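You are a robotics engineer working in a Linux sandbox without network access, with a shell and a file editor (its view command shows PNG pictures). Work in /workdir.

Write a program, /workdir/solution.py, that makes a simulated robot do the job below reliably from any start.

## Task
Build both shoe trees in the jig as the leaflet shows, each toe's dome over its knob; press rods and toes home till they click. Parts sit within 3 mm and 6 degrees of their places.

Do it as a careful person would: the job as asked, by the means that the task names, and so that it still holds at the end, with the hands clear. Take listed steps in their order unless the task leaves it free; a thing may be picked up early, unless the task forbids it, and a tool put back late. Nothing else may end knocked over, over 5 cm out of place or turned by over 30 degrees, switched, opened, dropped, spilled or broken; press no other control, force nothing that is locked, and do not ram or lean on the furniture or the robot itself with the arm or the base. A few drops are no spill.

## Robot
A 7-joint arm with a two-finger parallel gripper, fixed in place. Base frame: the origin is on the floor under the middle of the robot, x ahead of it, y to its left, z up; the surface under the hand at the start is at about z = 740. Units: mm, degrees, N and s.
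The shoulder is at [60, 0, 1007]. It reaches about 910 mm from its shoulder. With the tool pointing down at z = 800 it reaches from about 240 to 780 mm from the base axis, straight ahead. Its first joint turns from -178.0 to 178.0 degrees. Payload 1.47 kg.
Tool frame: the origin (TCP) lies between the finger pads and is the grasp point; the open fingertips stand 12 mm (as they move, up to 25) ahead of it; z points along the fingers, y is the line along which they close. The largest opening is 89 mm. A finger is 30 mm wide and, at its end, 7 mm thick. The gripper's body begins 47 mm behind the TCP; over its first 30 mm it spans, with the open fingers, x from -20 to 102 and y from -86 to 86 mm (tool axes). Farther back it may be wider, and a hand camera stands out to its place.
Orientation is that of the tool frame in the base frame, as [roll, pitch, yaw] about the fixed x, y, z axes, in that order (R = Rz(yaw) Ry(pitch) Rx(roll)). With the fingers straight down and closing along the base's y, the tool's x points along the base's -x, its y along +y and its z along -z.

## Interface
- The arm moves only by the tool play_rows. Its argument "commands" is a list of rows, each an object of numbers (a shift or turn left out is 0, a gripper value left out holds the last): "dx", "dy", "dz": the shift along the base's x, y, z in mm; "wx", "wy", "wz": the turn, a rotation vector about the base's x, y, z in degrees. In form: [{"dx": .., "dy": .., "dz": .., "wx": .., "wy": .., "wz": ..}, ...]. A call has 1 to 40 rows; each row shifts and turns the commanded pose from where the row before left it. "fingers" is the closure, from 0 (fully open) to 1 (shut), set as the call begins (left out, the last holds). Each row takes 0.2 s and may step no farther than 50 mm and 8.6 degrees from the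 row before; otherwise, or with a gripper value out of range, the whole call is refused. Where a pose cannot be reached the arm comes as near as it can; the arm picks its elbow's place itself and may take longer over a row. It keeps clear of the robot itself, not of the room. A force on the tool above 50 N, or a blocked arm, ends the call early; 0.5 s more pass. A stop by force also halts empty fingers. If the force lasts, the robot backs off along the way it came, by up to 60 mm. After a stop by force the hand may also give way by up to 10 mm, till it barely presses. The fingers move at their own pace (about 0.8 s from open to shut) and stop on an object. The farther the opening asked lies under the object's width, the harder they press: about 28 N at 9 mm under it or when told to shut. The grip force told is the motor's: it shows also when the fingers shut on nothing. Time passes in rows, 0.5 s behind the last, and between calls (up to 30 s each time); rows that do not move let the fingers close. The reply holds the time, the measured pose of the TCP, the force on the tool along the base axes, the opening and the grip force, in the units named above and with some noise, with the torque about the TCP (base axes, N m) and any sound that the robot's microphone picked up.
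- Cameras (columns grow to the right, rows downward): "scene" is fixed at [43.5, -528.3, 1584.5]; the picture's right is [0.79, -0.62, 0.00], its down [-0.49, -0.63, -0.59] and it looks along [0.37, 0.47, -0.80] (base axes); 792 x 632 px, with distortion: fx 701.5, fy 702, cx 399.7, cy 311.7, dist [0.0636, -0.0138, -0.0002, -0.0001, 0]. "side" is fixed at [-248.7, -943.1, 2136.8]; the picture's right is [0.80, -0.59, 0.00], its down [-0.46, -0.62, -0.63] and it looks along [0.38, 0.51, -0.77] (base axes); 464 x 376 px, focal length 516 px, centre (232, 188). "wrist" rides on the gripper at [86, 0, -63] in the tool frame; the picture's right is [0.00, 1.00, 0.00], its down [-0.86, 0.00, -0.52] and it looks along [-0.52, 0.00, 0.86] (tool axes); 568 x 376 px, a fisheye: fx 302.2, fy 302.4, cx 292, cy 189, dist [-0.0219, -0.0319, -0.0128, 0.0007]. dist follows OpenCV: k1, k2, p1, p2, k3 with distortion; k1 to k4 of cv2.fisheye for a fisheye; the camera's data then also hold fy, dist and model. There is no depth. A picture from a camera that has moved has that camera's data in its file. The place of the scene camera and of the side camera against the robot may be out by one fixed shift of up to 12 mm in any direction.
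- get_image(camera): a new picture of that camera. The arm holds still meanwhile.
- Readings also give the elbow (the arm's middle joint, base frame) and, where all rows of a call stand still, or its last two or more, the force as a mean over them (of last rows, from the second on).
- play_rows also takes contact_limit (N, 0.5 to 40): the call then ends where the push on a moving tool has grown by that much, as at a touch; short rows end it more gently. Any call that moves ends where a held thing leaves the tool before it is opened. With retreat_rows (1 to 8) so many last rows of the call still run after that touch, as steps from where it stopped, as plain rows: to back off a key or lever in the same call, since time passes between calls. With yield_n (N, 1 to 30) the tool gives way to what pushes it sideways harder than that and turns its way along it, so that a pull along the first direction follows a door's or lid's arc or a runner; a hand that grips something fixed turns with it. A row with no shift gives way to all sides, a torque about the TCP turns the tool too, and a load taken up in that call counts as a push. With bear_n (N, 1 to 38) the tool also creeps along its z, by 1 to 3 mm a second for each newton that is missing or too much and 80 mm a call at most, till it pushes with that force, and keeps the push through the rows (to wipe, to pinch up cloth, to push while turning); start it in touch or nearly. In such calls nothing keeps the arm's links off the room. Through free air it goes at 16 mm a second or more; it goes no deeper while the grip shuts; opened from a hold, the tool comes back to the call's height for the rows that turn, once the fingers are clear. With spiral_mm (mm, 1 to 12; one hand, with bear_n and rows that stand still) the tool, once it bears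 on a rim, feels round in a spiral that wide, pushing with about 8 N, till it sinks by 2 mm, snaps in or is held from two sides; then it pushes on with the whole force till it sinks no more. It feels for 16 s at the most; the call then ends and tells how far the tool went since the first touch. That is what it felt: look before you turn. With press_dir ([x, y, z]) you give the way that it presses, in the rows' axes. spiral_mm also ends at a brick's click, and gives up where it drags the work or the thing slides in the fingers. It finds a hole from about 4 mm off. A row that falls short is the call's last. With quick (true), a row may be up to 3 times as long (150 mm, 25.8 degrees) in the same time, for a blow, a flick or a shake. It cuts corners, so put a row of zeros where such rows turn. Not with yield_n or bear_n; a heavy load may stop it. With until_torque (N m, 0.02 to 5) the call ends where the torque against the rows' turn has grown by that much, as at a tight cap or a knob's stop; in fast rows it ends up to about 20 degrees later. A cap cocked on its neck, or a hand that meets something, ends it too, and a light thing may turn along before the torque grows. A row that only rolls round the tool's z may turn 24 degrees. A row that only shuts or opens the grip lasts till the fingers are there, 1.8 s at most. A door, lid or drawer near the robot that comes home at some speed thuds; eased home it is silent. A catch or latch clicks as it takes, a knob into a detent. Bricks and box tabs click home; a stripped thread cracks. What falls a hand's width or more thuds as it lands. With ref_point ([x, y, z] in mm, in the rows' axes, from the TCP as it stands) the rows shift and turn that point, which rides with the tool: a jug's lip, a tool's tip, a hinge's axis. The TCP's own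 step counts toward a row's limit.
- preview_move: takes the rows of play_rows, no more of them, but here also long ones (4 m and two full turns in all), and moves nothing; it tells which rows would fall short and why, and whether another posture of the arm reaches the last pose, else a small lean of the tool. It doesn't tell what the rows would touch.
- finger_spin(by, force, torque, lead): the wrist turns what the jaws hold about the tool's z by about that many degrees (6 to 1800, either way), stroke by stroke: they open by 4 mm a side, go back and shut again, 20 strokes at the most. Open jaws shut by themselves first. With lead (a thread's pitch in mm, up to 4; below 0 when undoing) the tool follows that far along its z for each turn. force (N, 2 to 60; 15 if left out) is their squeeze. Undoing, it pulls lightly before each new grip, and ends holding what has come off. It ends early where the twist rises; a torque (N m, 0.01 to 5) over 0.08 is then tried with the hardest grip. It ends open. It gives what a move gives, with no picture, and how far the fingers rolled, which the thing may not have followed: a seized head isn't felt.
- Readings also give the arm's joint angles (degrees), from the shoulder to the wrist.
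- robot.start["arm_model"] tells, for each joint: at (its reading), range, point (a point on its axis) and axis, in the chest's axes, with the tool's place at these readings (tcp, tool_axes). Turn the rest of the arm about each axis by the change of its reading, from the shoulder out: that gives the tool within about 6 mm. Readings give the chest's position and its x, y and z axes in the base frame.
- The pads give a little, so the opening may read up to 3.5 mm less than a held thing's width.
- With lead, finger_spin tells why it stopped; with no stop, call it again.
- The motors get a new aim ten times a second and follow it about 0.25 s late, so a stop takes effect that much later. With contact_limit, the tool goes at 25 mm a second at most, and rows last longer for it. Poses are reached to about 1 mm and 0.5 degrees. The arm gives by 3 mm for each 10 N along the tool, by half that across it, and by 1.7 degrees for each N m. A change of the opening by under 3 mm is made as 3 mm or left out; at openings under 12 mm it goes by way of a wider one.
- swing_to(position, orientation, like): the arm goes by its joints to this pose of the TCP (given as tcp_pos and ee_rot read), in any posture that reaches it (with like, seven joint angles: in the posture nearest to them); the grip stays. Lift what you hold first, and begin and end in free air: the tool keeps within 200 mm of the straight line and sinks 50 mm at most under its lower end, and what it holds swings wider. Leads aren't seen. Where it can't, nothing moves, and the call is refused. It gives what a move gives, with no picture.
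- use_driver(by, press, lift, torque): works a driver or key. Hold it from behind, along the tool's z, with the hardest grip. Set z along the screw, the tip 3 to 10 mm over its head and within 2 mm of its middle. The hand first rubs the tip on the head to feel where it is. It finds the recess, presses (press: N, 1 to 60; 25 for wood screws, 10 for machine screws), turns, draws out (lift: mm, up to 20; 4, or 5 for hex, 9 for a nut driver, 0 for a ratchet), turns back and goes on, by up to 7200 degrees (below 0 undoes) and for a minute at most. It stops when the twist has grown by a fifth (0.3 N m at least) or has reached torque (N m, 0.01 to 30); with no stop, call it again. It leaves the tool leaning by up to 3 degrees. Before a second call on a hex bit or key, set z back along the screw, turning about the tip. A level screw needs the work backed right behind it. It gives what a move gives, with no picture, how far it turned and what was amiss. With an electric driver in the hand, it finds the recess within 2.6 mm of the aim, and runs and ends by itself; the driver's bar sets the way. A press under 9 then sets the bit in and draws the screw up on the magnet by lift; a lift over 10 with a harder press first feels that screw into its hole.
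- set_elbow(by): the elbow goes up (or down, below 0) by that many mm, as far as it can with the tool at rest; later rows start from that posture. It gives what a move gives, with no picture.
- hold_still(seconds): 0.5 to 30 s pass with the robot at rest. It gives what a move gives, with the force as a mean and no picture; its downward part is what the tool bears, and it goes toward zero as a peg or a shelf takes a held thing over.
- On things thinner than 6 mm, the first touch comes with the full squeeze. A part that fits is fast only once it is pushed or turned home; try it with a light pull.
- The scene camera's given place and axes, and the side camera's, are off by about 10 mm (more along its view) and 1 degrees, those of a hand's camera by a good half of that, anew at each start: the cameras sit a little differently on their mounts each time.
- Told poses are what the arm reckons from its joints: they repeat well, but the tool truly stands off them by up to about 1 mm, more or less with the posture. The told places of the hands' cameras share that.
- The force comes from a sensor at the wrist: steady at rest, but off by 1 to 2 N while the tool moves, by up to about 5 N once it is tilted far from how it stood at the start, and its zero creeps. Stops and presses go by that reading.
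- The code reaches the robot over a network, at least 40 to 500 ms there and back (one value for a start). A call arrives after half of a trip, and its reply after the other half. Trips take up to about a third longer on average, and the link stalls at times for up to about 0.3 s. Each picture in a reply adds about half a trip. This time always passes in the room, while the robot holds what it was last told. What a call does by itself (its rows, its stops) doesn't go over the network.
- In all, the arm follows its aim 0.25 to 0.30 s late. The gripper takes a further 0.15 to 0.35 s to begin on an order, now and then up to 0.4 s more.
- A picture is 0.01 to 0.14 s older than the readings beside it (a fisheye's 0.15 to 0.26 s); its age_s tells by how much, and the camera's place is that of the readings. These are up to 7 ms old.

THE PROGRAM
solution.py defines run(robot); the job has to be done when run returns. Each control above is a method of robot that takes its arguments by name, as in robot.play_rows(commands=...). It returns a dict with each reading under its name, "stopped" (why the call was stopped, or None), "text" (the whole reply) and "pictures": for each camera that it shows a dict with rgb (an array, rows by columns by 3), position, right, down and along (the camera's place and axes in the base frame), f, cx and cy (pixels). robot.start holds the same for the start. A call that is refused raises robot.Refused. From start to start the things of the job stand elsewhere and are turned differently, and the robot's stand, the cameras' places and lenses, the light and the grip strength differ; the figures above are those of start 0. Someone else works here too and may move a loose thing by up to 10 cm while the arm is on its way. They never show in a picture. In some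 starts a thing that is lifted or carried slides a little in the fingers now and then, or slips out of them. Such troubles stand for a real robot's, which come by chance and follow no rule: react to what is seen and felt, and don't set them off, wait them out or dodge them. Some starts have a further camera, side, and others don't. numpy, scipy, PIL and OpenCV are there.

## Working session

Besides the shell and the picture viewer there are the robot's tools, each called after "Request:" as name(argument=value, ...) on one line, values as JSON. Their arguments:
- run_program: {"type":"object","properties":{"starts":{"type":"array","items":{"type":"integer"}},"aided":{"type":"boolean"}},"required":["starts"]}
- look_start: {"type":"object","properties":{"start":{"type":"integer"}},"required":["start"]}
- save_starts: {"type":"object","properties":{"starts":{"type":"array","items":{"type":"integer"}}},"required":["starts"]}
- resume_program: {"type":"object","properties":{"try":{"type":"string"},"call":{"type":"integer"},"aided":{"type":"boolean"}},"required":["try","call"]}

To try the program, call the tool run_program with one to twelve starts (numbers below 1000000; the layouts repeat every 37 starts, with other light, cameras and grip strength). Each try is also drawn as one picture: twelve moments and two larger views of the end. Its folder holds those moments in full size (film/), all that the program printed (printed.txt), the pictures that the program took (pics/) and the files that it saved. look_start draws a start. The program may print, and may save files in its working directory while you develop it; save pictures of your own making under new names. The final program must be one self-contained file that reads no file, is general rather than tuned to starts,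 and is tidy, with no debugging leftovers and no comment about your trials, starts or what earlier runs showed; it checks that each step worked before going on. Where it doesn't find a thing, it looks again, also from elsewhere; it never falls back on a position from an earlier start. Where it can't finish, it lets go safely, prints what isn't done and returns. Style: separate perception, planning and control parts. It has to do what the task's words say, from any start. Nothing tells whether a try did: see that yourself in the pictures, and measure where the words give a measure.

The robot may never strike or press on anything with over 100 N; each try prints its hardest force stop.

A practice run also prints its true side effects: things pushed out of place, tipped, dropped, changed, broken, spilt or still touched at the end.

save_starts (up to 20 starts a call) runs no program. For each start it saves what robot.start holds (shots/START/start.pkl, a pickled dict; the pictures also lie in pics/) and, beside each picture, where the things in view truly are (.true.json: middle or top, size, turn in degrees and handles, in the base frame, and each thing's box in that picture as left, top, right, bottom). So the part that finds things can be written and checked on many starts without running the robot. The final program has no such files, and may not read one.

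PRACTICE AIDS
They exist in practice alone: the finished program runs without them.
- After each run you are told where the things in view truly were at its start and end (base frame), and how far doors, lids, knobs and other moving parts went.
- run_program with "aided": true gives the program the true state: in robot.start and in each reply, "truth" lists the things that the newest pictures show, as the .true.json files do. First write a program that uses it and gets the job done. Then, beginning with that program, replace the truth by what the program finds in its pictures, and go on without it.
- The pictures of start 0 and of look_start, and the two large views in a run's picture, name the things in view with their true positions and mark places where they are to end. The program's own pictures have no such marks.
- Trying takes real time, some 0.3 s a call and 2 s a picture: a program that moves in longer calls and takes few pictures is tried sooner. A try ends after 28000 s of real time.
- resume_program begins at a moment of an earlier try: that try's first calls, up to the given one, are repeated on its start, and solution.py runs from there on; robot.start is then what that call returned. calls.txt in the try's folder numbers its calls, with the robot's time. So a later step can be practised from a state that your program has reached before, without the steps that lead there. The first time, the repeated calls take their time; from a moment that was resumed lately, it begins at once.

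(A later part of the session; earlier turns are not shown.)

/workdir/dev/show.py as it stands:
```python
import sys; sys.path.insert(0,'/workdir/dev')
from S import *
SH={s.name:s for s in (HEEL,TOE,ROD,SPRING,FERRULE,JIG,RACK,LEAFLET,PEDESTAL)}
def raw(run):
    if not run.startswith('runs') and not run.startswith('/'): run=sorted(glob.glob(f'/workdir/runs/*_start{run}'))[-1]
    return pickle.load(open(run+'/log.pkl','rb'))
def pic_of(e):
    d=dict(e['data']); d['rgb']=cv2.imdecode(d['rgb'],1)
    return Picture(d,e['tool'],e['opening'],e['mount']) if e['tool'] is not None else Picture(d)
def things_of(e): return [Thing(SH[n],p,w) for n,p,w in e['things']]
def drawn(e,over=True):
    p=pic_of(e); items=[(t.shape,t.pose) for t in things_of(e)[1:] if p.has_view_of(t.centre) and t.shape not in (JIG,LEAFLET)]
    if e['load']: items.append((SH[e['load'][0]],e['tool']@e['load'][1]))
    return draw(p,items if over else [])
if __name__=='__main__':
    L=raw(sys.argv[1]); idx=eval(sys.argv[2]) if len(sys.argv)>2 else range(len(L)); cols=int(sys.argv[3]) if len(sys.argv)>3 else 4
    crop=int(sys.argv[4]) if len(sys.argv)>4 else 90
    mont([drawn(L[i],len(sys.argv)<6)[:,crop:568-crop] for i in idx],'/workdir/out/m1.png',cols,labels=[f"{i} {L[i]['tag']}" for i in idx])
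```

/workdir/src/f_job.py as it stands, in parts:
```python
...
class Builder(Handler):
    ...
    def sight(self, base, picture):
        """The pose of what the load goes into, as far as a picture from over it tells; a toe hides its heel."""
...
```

Request:
run_program(starts=[262,270,271,272,273,274,275,276], aided=true)

```text
start 262: the program ran to its end; ended at 971 s after 505 calls; force stops 0; side effects: none; picture: runs/048_start262/film.png
truly, at the start (base frame, mm): heel block middle [129.0, 588.0, 775.0], turned -106.0 degrees; coil spring middle [560.0, 214.0, 790.0], turned 122.0 degrees; spring ferrule middle [282.0, 348.0, 746.0], turned 128.0 degrees; coil spring middle [582.0, 180.0, 790.0], turned 122.0 degrees; spring ferrule middle [451.0, 198.0, 746.0], turned -9.0 degrees; heel block middle [51.0, 510.0, 775.0], turned -1.0 degrees; coil spring middle [603.0, 146.0, 790.0], turned 122.0 degrees; spring ferrule middle [405.0, 142.0, 746.0], turned -68.0 degrees; coil spring middle [624.0, 112.0, 790.0], turned 122.0 degrees; spring ferrule middle [741.0, 376.0, 746.0], turned 157.0 degrees; brass rod middle [601.0, 239.0, 799.0], turned 122.0 degrees; brass rod middle [622.0, 205.0, 799.0], turned 122.0 degrees; toe block middle [329.0, 244.0, 755.0], turned -170.0 degrees; brass rod middle [644.0, 172.0, 799.0], turned 122.0 degrees; brass rod middle [665.0, 138.0, 799.0], turned 122.0 degrees; toe block middle [229.0, 425.0, 755.0], turned -43.0 degrees
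truly, at the end (base frame, mm): heel block middle [471.0, 294.0, 791.0], turned -43.0 degrees; coil spring middle [487.0, 291.0, 848.0], turned -166.0 degrees; spring ferrule middle [487.0, 291.0, 877.0], turned 24.0 degrees; coil spring middle [468.0, 310.0, 848.0], turned 145.0 degrees; spring ferrule middle [467.0, 310.0, 877.0], turned -143.0 degrees; heel block middle [365.0, 400.0, 791.0], turned -46.0 degrees; coil spring middle [361.0, 417.0, 848.0], turned -15.0 degrees; spring ferrule middle [382.0, 396.0, 877.0], turned 5.0 degrees; coil spring middle [381.0, 397.0, 848.0], turned -174.0 degrees; brass rod middle [467.0, 310.0, 855.0], turned 165.0 degrees; brass rod middle [488.0, 291.0, 855.0], turned -41.0 degrees; toe block middle [476.0, 299.0, 946.0], turned -44.0 degrees; brass rod middle [381.0, 397.0, 855.0], turned -1.0 degrees; brass rod middle [362.0, 417.0, 855.0], turned -1.0 degrees; toe block middle [370.0, 405.0, 946.0], turned -45.0 degrees; shoe tree jig middle [424.0, 354.0, 765.0], turned -45.0 degrees
Trouble with a heel: it was not between the fingers.
Both shoe trees are built.

start 270: the program ran to its end; ended at 1156 s after 513 calls; force stops 0; side effects: none; picture: runs/048_start270/film.png
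truly, at the start (base frame, mm): heel block middle [313.0, 381.0, 775.0], turned -129.0 degrees; coil spring middle [430.0, -353.0, 790.0], turned 119.0 degrees; spring ferrule middle [334.0, -89.0, 746.0], turned -53.0 degrees; coil spring middle [450.0, -388.0, 790.0], turned 119.0 degrees; spring ferrule middle [337.0, -400.0, 746.0], turned 43.0 degrees; heel block middle [601.0, 76.0, 775.0], turned 165.0 degrees; coil spring middle [469.0, -423.0, 790.0], turned 119.0 degrees; spring ferrule middle [281.0, -187.0, 746.0], turned 23.0 degrees; coil spring middle [489.0, -458.0, 790.0], turned 119.0 degrees; spring ferrule middle [355.0, -190.0, 746.0], turned -164.0 degrees; brass rod middle [472.0, -330.0, 799.0], turned 119.0 degrees; brass rod middle [492.0, -365.0, 799.0], turned 119.0 degrees; toe block middle [409.0, 161.0, 755.0], turned 38.0 degrees; brass rod middle [511.0, -400.0, 799.0], turned 119.0 degrees; brass rod middle [531.0, -435.0, 799.0], turned 119.0 degrees; toe block middle [444.0, 349.0, 755.0], turned 162.0 degrees
truly, at the end (base frame, mm): heel block middle [441.0, -24.0, 791.0], turned -90.0 degrees; coil spring middle [449.0, -10.0, 848.0], turned 179.0 degrees; spring ferrule middle [450.0, -10.0, 877.0], turned -175.0 degrees; coil spring middle [450.0, -37.0, 848.0], turned -46.0 degrees; spring ferrule middle [450.0, -189.0, 877.0], turned -96.0 degrees; heel block middle [441.0, -174.0, 791.0], turned -90.0 degrees; coil spring middle [450.0, -160.0, 848.0], turned -76.0 degrees; spring ferrule middle [450.0, -38.0, 877.0], turned 157.0 degrees; coil spring middle [450.0, -188.0, 848.0], turned 88.0 degrees; spring ferrule middle [450.0, -160.0, 877.0], turned 48.0 degrees; brass rod middle [450.0, -188.0, 855.0], turned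 136.0 degrees; brass rod middle [450.0, -38.0, 855.0], turned 150.0 degrees; toe block middle [447.0, -24.0, 946.0], turned -90.0 degrees; brass rod middle [450.0, -160.0, 855.0], turned 1.0 degrees; brass rod middle [450.0, -10.0, 855.0], turned -179.0 degrees; toe block middle [448.0, -174.0, 946.0], turned -90.0 degrees
Trouble with a heel: it was not between the fingers.
Both shoe trees are built.

start 271: the program ran to its end; ended at 1136 s after 624 calls; force stops 0; side effects: none; picture: runs/048_start271/film.png
truly, at the start (base frame, mm): heel block middle [263.0, 679.0, 775.0], turned 176.0 degrees; coil spring middle [550.0, 274.0, 790.0], turned 131.0 degrees; spring ferrule middle [493.0, 525.0, 746.0], turned -7.0 degrees; coil spring middle [576.0, 244.0, 790.0], turned 131.0 degrees; spring ferrule middle [396.0, 186.0, 746.0], turned -66.0 degrees; heel block middle [220.0, 344.0, 775.0], turned -5.0 degrees; coil spring middle [602.0, 214.0, 790.0], turned 131.0 degrees; spring ferrule middle [587.0, 140.0, 746.0], turned -178.0 degrees; coil spring middle [629.0, 184.0, 790.0], turned 131.0 degrees; spring ferrule middle [737.0, 189.0, 746.0], turned -25.0 degrees; brass rod middle [586.0, 306.0, 799.0], turned 131.0 degrees; brass rod middle [612.0, 275.0, 799.0], turned 131.0 degrees; toe block middle [-20.0, 693.0, 755.0], turned -53.0 degrees; brass rod middle [638.0, 245.0, 799.0], turned 131.0 degrees; brass rod middle [665.0, 215.0, 799.0], turned 131.0 degrees; toe block middle [115.0, 538.0, 755.0], turned 117.0 degrees
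truly, at the end (base frame, mm): heel block middle [294.0, 470.0, 791.0], turned -44.0 degrees; coil spring middle [416.0, 363.0, 848.0], turned 176.0 degrees; coil spring middle [396.0, 382.0, 848.0], turned -8.0 degrees; heel block middle [400.0, 365.0, 791.0], turned -45.0 degrees; coil spring middle [290.0, 486.0, 848.0], turned -1.0 degrees; coil spring middle [310.0, 467.0, 848.0], turned 162.0 degrees; brass rod middle [310.0, 467.0, 855.0], turned -37.0 degrees; brass rod middle [416.0, 362.0, 855.0], turned -30.0 degrees; toe block middle [298.0, 475.0, 946.0], turned -44.0 degrees; brass rod middle [396.0, 382.0, 855.0], turned 180.0 degrees; brass rod middle [290.0, 487.0, 855.0], turned 1.0 degrees; toe block middle [405.0, 370.0, 946.0], turned -45.0 degrees; shoe tree jig middle [354.0, 424.0, 765.0], turned -45.0 degrees
Trouble with a heel: it slipped in the fingers.
Trouble with a ferrule: it was not between the fingers.
Trouble with a ferrule: it slipped in the fingers.
Trouble with a toe: it did not stay between the fingers.
Both shoe trees are built.

start 272: the program ran to its end; ended at 908 s after 503 calls; force stops 0; side effects: none; picture: runs/048_start272/film.png
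truly, at the start (base frame, mm): heel block middle [268.0, 689.0, 775.0], turned 118.0 degrees; coil spring middle [583.0, 156.0, 790.0], turned 144.0 degrees; spring ferrule middle [252.0, 332.0, 746.0], turned 30.0 degrees; coil spring middle [615.0, 132.0, 790.0], turned 144.0 degrees; spring ferrule middle [576.0, 77.0, 746.0], turned 46.0 degrees; heel block middle [87.0, 559.0, 775.0], turned 177.0 degrees; coil spring middle [648.0, 108.0, 790.0], turned 144.0 degrees; spring ferrule middle [627.0, 470.0, 746.0], turned -112.0 degrees; coil spring middle [680.0, 85.0, 790.0], turned 144.0 degrees; spring ferrule middle [326.0, 263.0, 746.0], turned -161.0 degrees; brass rod middle [611.0, 194.0, 799.0], turned 144.0 degrees; brass rod middle [644.0, 171.0, 799.0], turned 144.0 degrees; toe block middle [371.0, 619.0, 755.0], turned -116.0 degrees; brass rod middle [676.0, 147.0, 799.0], turned 144.0 degrees; brass rod middle [708.0, 124.0, 799.0], turned 144.0 degrees; toe block middle [244.0, 477.0, 755.0], turned 109.0 degrees
truly, at the end (base frame, mm): heel block middle [507.0, 329.0, 791.0], turned -45.0 degrees; coil spring middle [416.0, 432.0, 848.0], turned -31.0 degrees; coil spring middle [398.0, 452.0, 848.0], turned -174.0 degrees; heel block middle [401.0, 435.0, 791.0], turned -46.0 degrees; coil spring middle [504.0, 346.0, 848.0], turned -2.0 degrees; coil spring middle [523.0, 326.0, 848.0], turned -47.0 degrees; brass rod middle [417.0, 432.0, 855.0], turned 179.0 degrees; brass rod middle [523.0, 326.0, 855.0], turned 14.0 degrees; toe block middle [512.0, 334.0, 946.0], turned -45.0 degrees; brass rod middle [504.0, 346.0, 855.0], turned 2.0 degrees; brass rod middle [397.0, 452.0, 855.0], turned -165.0 degrees; toe block middle [405.0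, 440.0, 946.0], turned -45.0 degrees; shoe tree jig middle [460.0, 389.0, 765.0], turned -45.0 degrees
Both shoe trees are built.

start 273: the program ran to its end; ended at 1422 s after 664 calls; force stops 0; side effects: none; picture: runs/048_start273/film.png
truly, at the start (base frame, mm): heel block middle [71.0, 793.0, 775.0], turned 176.0 degrees; coil spring middle [489.0, 281.0, 790.0], turned 142.0 degrees; spring ferrule middle [373.0, 198.0, 746.0], turned -42.0 degrees; coil spring middle [521.0, 256.0, 790.0], turned 142.0 degrees; spring ferrule middle [631.0, 310.0, 746.0], turned 167.0 degrees; heel block middle [6.0, 618.0, 775.0], turned 93.0 degrees; coil spring middle [552.0, 232.0, 790.0], turned 142.0 degrees; spring ferrule middle [284.0, 276.0, 746.0], turned 130.0 degrees; coil spring middle [584.0, 207.0, 790.0], turned 142.0 degrees; spring ferrule middle [377.0, 244.0, 746.0], turned -130.0 degrees; brass rod middle [519.0, 319.0, 799.0], turned 142.0 degrees; brass rod middle [551.0, 294.0, 799.0], turned 142.0 degrees; toe block middle [146.0, 542.0, 755.0], turned 85.0 degrees; brass rod middle [582.0, 269.0, 799.0], turned 142.0 degrees; brass rod middle [613.0, 244.0, 799.0], turned 142.0 degrees; toe block middle [266.0, 695.0, 755.0], turned 105.0 degrees
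truly, at the end (base frame, mm): heel block middle [294.0, 471.0, 791.0], turned -46.0 degrees; coil spring middle [291.0, 488.0, 848.0], turned -16.0 degrees; coil spring middle [397.0, 381.0, 848.0], turned 151.0 degrees; heel block middle [400.0, 364.0, 791.0], turned -43.0 degrees; coil spring middle [311.0, 467.0, 848.0], turned 30.0 degrees; coil spring middle [417.0, 361.0, 848.0], turned 165.0 degrees; brass rod middle [396.0, 380.0, 855.0], turned -178.0 degrees; brass rod middle [417.0, 361.0, 855.0], turned 1.0 degrees; toe block middle [405.0, 369.0, 946.0], turned -44.0 degrees; brass rod middle [311.0, 467.0, 855.0], turned -91.0 degrees; brass rod middle [291.0, 487.0, 855.0], turned 0.0 degrees; toe block middle [299.0, 476.0, 946.0], turned -46.0 degrees; shoe tree jig middle [354.0, 424.0, 765.0], turned -45.0 degrees
Trouble with a heel: it did not stay between the fingers.
Trouble with a heel: it slipped in the fingers.
Trouble with a toe: it slipped in the fingers.
Both shoe trees are built.

start 274: the program ran to its end; ended at 958 s after 530 calls; force stops 0; side effects: none; picture: runs/048_start274/film.png
truly, at the start (base frame, mm): heel block middle [319.0, 558.0, 775.0], turned 169.0 degrees; coil spring middle [654.0, 228.0, 790.0], turned 132.0 degrees; spring ferrule middle [372.0, 225.0, 746.0], turned 105.0 degrees; coil spring middle [681.0, 199.0, 790.0], turned 132.0 degrees; spring ferrule middle [588.0, 351.0, 746.0], turned -32.0 degrees; heel block middle [248.0, 293.0, 775.0], turned 48.0 degrees; coil spring middle [708.0, 169.0, 790.0], turned 132.0 degrees; spring ferrule middle [505.0, 421.0, 746.0], turned -38.0 degrees; coil spring middle [735.0, 139.0, 790.0], turned 132.0 degrees; spring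 ferrule middle [468.0, 150.0, 746.0], turned 38.0 degrees; brass rod middle [690.0, 260.0, 799.0], turned 132.0 degrees; brass rod middle [717.0, 231.0, 799.0], turned 132.0 degrees; toe block middle [216.0, 428.0, 755.0], turned -43.0 degrees; brass rod middle [743.0, 201.0, 799.0], turned 132.0 degrees; brass rod middle [770.0, 171.0, 799.0], turned 132.0 degrees; toe block middle [160.0, 637.0, 755.0], turned -129.0 degrees
truly, at the end (base frame, mm): heel block middle [364.0, 400.0, 791.0], turned -45.0 degrees; coil spring middle [467.0, 311.0, 848.0], turned 15.0 degrees; spring ferrule middle [488.0, 291.0, 877.0], turned 166.0 degrees; coil spring middle [488.0, 291.0, 848.0], turned -166.0 degrees; spring ferrule middle [467.0, 311.0, 877.0], turned -166.0 degrees; heel block middle [471.0, 294.0, 791.0], turned -45.0 degrees; coil spring middle [381.0, 397.0, 848.0], turned 148.0 degrees; spring ferrule middle [380.0, 397.0, 877.0], turned -143.0 degrees; coil spring middle [360.0, 417.0, 848.0], turned 37.0 degrees; brass rod middle [488.0, 291.0, 855.0], turned -91.0 degrees; brass rod middle [468.0, 311.0, 855.0], turned -43.0 degrees; toe block middle [369.0, 405.0, 946.0], turned -45.0 degrees; brass rod middle [381.0, 397.0, 855.0], turned -61.0 degrees; brass rod middle [361.0, 417.0, 855.0], turned 90.0 degrees; toe block middle [476.0, 299.0, 946.0], turned -45.0 degrees; shoe tree jig middle [424.0, 354.0, 765.0], turned -45.0 degrees
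Both shoe trees are built.

start 275: the program ran to its end; ended at 1100 s after 603 calls; force stops 0; side effects: none; picture: runs/048_start275/film.png
truly, at the start (base frame, mm): heel block middle [280.0, 519.0, 775.0], turned -79.0 degrees; coil spring middle [690.0, 259.0, 790.0], turned 114.0 degrees; spring ferrule middle [572.0, 168.0, 746.0], turned -82.0 degrees; coil spring middle [707.0, 223.0, 790.0], turned 114.0 degrees; spring ferrule middle [440.0, 220.0, 746.0], turned 80.0 degrees; heel block middle [176.0, 636.0, 775.0], turned 142.0 degrees; coil spring middle [724.0, 187.0, 790.0], turned 114.0 degrees; spring ferrule middle [739.0, -25.0, 746.0], turned 99.0 degrees; coil spring middle [740.0, 150.0, 790.0], turned 114.0 degrees; spring ferrule middle [557.0, 39.0, 746.0], turned -93.0 degrees; brass rod middle [734.0, 279.0, 799.0], turned 114.0 degrees; brass rod middle [751.0, 243.0, 799.0], turned 114.0 degrees; toe block middle [267.0, 355.0, 755.0], turned -116.0 degrees; brass rod middle [767.0, 206.0, 799.0], turned 114.0 degrees; brass rod middle [784.0, 170.0, 799.0], turned 114.0 degrees; toe block middle [353.0, 663.0, 755.0], turned -154.0 degrees
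truly, at the end (base frame, mm): heel block middle [541.0, 294.0, 791.0], turned -45.0 degrees; coil spring middle [538.0, 311.0, 848.0], turned -17.0 degrees; spring ferrule middle [538.0, 311.0, 877.0], turned 100.0 degrees; coil spring middle [558.0, 291.0, 848.0], turned 127.0 degrees; spring ferrule middle [557.0, 291.0, 877.0], turned 140.0 degrees; heel block middle [436.0, 400.0, 791.0], turned -44.0 degrees; coil spring middle [453.0, 396.0, 848.0], turned -31.0 degrees; spring ferrule middle [432.0, 416.0, 877.0], turned 146.0 degrees; coil spring middle [432.0, 416.0, 848.0], turned -31.0 degrees; spring ferrule middle [453.0, 396.0, 877.0], turned -18.0 degrees; brass rod middle [558.0, 291.0, 855.0], turned 105.0 degrees; brass rod middle [538.0, 311.0, 855.0], turned 59.0 degrees; toe block middle [546.0, 299.0, 946.0], turned -45.0 degrees; brass rod middle [452.0, 396.0, 855.0], turned 135.0 degrees; brass rod middle [432.0, 416.0, 855.0], turned 60.0 degrees; toe block middle [441.0, 404.0, 946.0], turned -44.0 degrees
Trouble with a heel: it slipped in the fingers.
Trouble with a heel: it slipped in the fingers.
Trouble with a toe: it did not stay between the fingers.
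Trouble with a toe: it slipped in the fingers.
Both shoe trees are built.

start 276: the program ran to its end; ended at 921 s after 477 calls; force stops 0; side effects: none; picture: runs/048_start276/film.png
truly, at the start (base frame, mm): heel block middle [259.0, 252.0, 775.0], turned -75.0 degrees; coil spring middle [581.0, 255.0, 790.0], turned 129.0 degrees; spring ferrule middle [674.0, 42.0, 746.0], turned 124.0 degrees; coil spring middle [606.0, 224.0, 790.0], turned 129.0 degrees; spring ferrule middle [381.0, 84.0, 746.0], turned 128.0 degrees; heel block middle [316.0, 506.0, 775.0], turned 35.0 degrees; coil spring middle [631.0, 192.0, 790.0], turned 129.0 degrees; spring ferrule middle [522.0, 189.0, 746.0], turned -131.0 degrees; coil spring middle [656.0, 161.0, 790.0], turned 129.0 degrees; spring ferrule middle [350.0, 138.0, 746.0], turned 86.0 degrees; brass rod middle [619.0, 285.0, 799.0], turned 129.0 degrees; brass rod middle [644.0, 254.0, 799.0], turned 129.0 degrees; toe block middle [460.0, 428.0, 755.0], turned -32.0 degrees; brass rod middle [669.0, 222.0, 799.0], turned 129.0 degrees; brass rod middle [694.0, 191.0, 799.0], turned 129.0 degrees; toe block middle [164.0, 441.0, 755.0], turned 89.0 degrees
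truly, at the end (base frame, mm): heel block middle [329.0, 365.0, 791.0], turned -47.0 degrees; coil spring middle [327.0, 381.0, 848.0], turned 157.0 degrees; spring ferrule middle [433.0, 274.0, 877.0], turned 1.0 degrees; coil spring middle [433.0, 274.0, 848.0], turned 149.0 degrees; heel block middle [436.0, 258.0, 791.0], turned -44.0 degrees; coil spring middle [453.0, 256.0, 848.0], turned 177.0 degrees; coil spring middle [346.0, 361.0, 848.0], turned -151.0 degrees; brass rod middle [432.0, 275.0, 855.0], turned -14.0 degrees; brass rod middle [453.0, 255.0, 855.0], turned -104.0 degrees; toe block middle [334.0, 370.0, 946.0], turned -46.0 degrees; brass rod middle [346.0, 361.0, 855.0], turned -77.0 degrees; brass rod middle [326.0, 382.0, 855.0], turned -1.0 degrees; toe block middle [441.0, 263.0, 946.0], turned -44.0 degrees; shoe tree jig middle [389.0, 318.0, 765.0], turned -45.0 degrees
Both shoe trees are built.
```

```bash
cd /workdir; cat dev/audit.py | head -40; python3 dev/audit.py 262 270 271 272 273 274 275 276 2>&1 | cut -c1-220 | tail -50; grep -h "sight.*heel with rods" runs/048_start*/trace.txt | awk '{print $(NF-1), $NF}' | sort -n | sed -n '1,5p;$p'; grep -c "sight.*heel with rods" runs/048_start*/trace.txt
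```

```text
# where the program's picture of the table differs from the truth, and what else happened in each run
import sys,re; sys.path.insert(0,'/workdir/dev')
from show import *
NM={'heel block':'heel','toe block':'toe','brass rod':'rod','coil spring':'spring','spring ferrule':'ferrule','rod holder':'rack'}
for run in sys.argv[1:]:
    L=raw(run); out=[]; told=set(); final={}
    for i,e in enumerate(L):
        tr=e['truth']; T=(tr['things'] if isinstance(tr,dict) else tr) or []
        if i<11: continue
        K=things_of(e)
        for t in T:
            n=NM.get(t['name'])
            if not n or n=='rack': continue
            c=np.array(t['centre'])
            if e['load'] and e['load'][0]==n and distance(apply(e['tool']@e['load'][1],SH[n].centre),c)<25: continue
            if e['tag'].startswith('take') and distance(e['tool'][:3,3],c)<60: continue
            ks=[k for k in K if k.shape.name==n]
            if not ks: continue
            k=min(ks,key=lambda k:distance(k.centre,c)); d=distance(k.centre,c); dt=abs(angle_between(k.pose[:3,2],Z)-t.get('tilt',0)); dt=min(dt,abs(180-dt)) if k.shape.round else dt
            if k.where=='built in': bad=distance(k.centre[:2],c[:2])>(9.5 if n=="heel" else 4) or dt>2.5 and n!='ferrule' or abs(k.centre[2]-c[2])>5
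            else: bad=d>9 or dt>8
            key=(n,tuple((c/8).round()))
            if bad and key not in told: told.add(key); out.append(f"   #{i} t={e['t']:.0f} {n} true {c} tilt {t.get('tilt')} vs {k.where} d={d:.0f} {e['tag'][:22]}")
    tr=open(sorted(glob.glob(f'/workdir/runs/*_start{run}'))[-1]+'/trace.txt').read().splitlines() if not run.startswith('runs') else open(run+'/trace.txt').read().splitlines()
    n_ins=sum('inspect<insert' in l for l in tr)//2
    odd=[l[:150] for l in tr if '##' in l or 'blocked' in l or 'its limit' in l or 'swing False' in l or ' drag ' in l or 'fell short' in l or 'travel<' in l and 'left the tool' not in l]
    print(run,'insert looks',n_ins,'put_downs',sum(' put_down [' in l for l in tr)); print('\n'.join(out[:8]+['   '+l for l in odd if 'Both' not in l]))
262 insert looks 16 put_downs 3
   #12 t=77 heel true [ 55. 608. 775.] tilt 0 vs loose d=83 take<fetch<build_in
   80 ## Trouble with a heel: it was not between the fingers.
270 insert looks 16 put_downs 2
   #11 t=96 heel true [348. 453. 775.] tilt 0 vs loose d=458 take<fetch<build_in
   100 ## Trouble with a heel: it was not between the fingers.
   1151    swing False [ -8. -60. -12. 151.   2.  53. -19.]
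271 insert looks 16 put_downs 3
   #19 t=118 heel true [270. 628. 775.] tilt 0 vs built in d=156 stands<recover<build_i
   #79 t=630 ferrule true [419. 536. 746.] tilt 0 vs built in d=218 take<fetch<build_in
   #93 t=730 ferrule true [375. 253. 746.] tilt 0 vs built in d=175 views<views_of<find_mi
   #110 t=867 toe true [107. 519. 755.] tilt 103 vs loose d=216 views<views_of<find_mi
   114 ## Trouble with a heel: it slipped in the fingers.
   633 ## Trouble with a ferrule: it was not between the fingers.
   721 ## Trouble with a ferrule: it slipped in the fingers.
   860 ## Trouble with a toe: it did not stay between the fingers.
272 insert looks 16 put_downs 2

273 insert looks 16 put_downs 9
   #22 t=213 heel true [113. 691. 764.] tilt 83 vs built in d=435 views<views_of<find_mi
   #35 t=332 heel true [-40. 855. 764.] tilt 83 vs built in d=659 views<views_of<find_mi
   #42 t=406 heel true [408. 565. 764.] tilt 83 vs loose d=11 approach<fetch<build_i
   #124 t=1232 toe true [271. 696. 755.] tilt 103 vs built in d=402 views<views_of<find_mi
   202 ## Trouble with a heel: it did not stay between the fingers.
   322 ## Trouble with a heel: it slipped in the fingers.
   1219 ## Trouble with a toe: it slipped in the fingers.
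274 insert looks 16 put_downs 4

275 insert looks 16 put_downs 6
   #18 t=115 heel true [173. 633. 778.] tilt 19 vs built in d=501 inspect<take<fetch
   #19 t=134 heel true [206. 618. 760.] tilt 78 vs built in d=468 views<views_of<find_mi
   #108 t=877 toe true [373. 671. 755.] tilt 103 vs built in d=453 views<views_of<find_mi
   #124 t=1035 toe true [357. 537. 803.] tilt 0 vs built in d=336 views<views_of<find_mi
   115 ## Trouble with a heel: it slipped in the fingers.
   124 ## Trouble with a heel: it slipped in the fingers.
   871 ## Trouble with a toe: it did not stay between the fingers.
   1026 ## Trouble with a toe: it slipped in the fingers.
276 insert looks 16 put_downs 3

0.84 47
0.85 97
0.86 107
0.86 116
0.86 133
0.98 99
runs/048_start262/trace.txt:8
runs/048_start270/trace.txt:8
runs/048_start271/trace.txt:8
runs/048_start272/trace.txt:8
runs/048_start273/trace.txt:8
runs/048_start274/trace.txt:8
runs/048_start275/trace.txt:8
runs/048_start276/trace.txt:8
```

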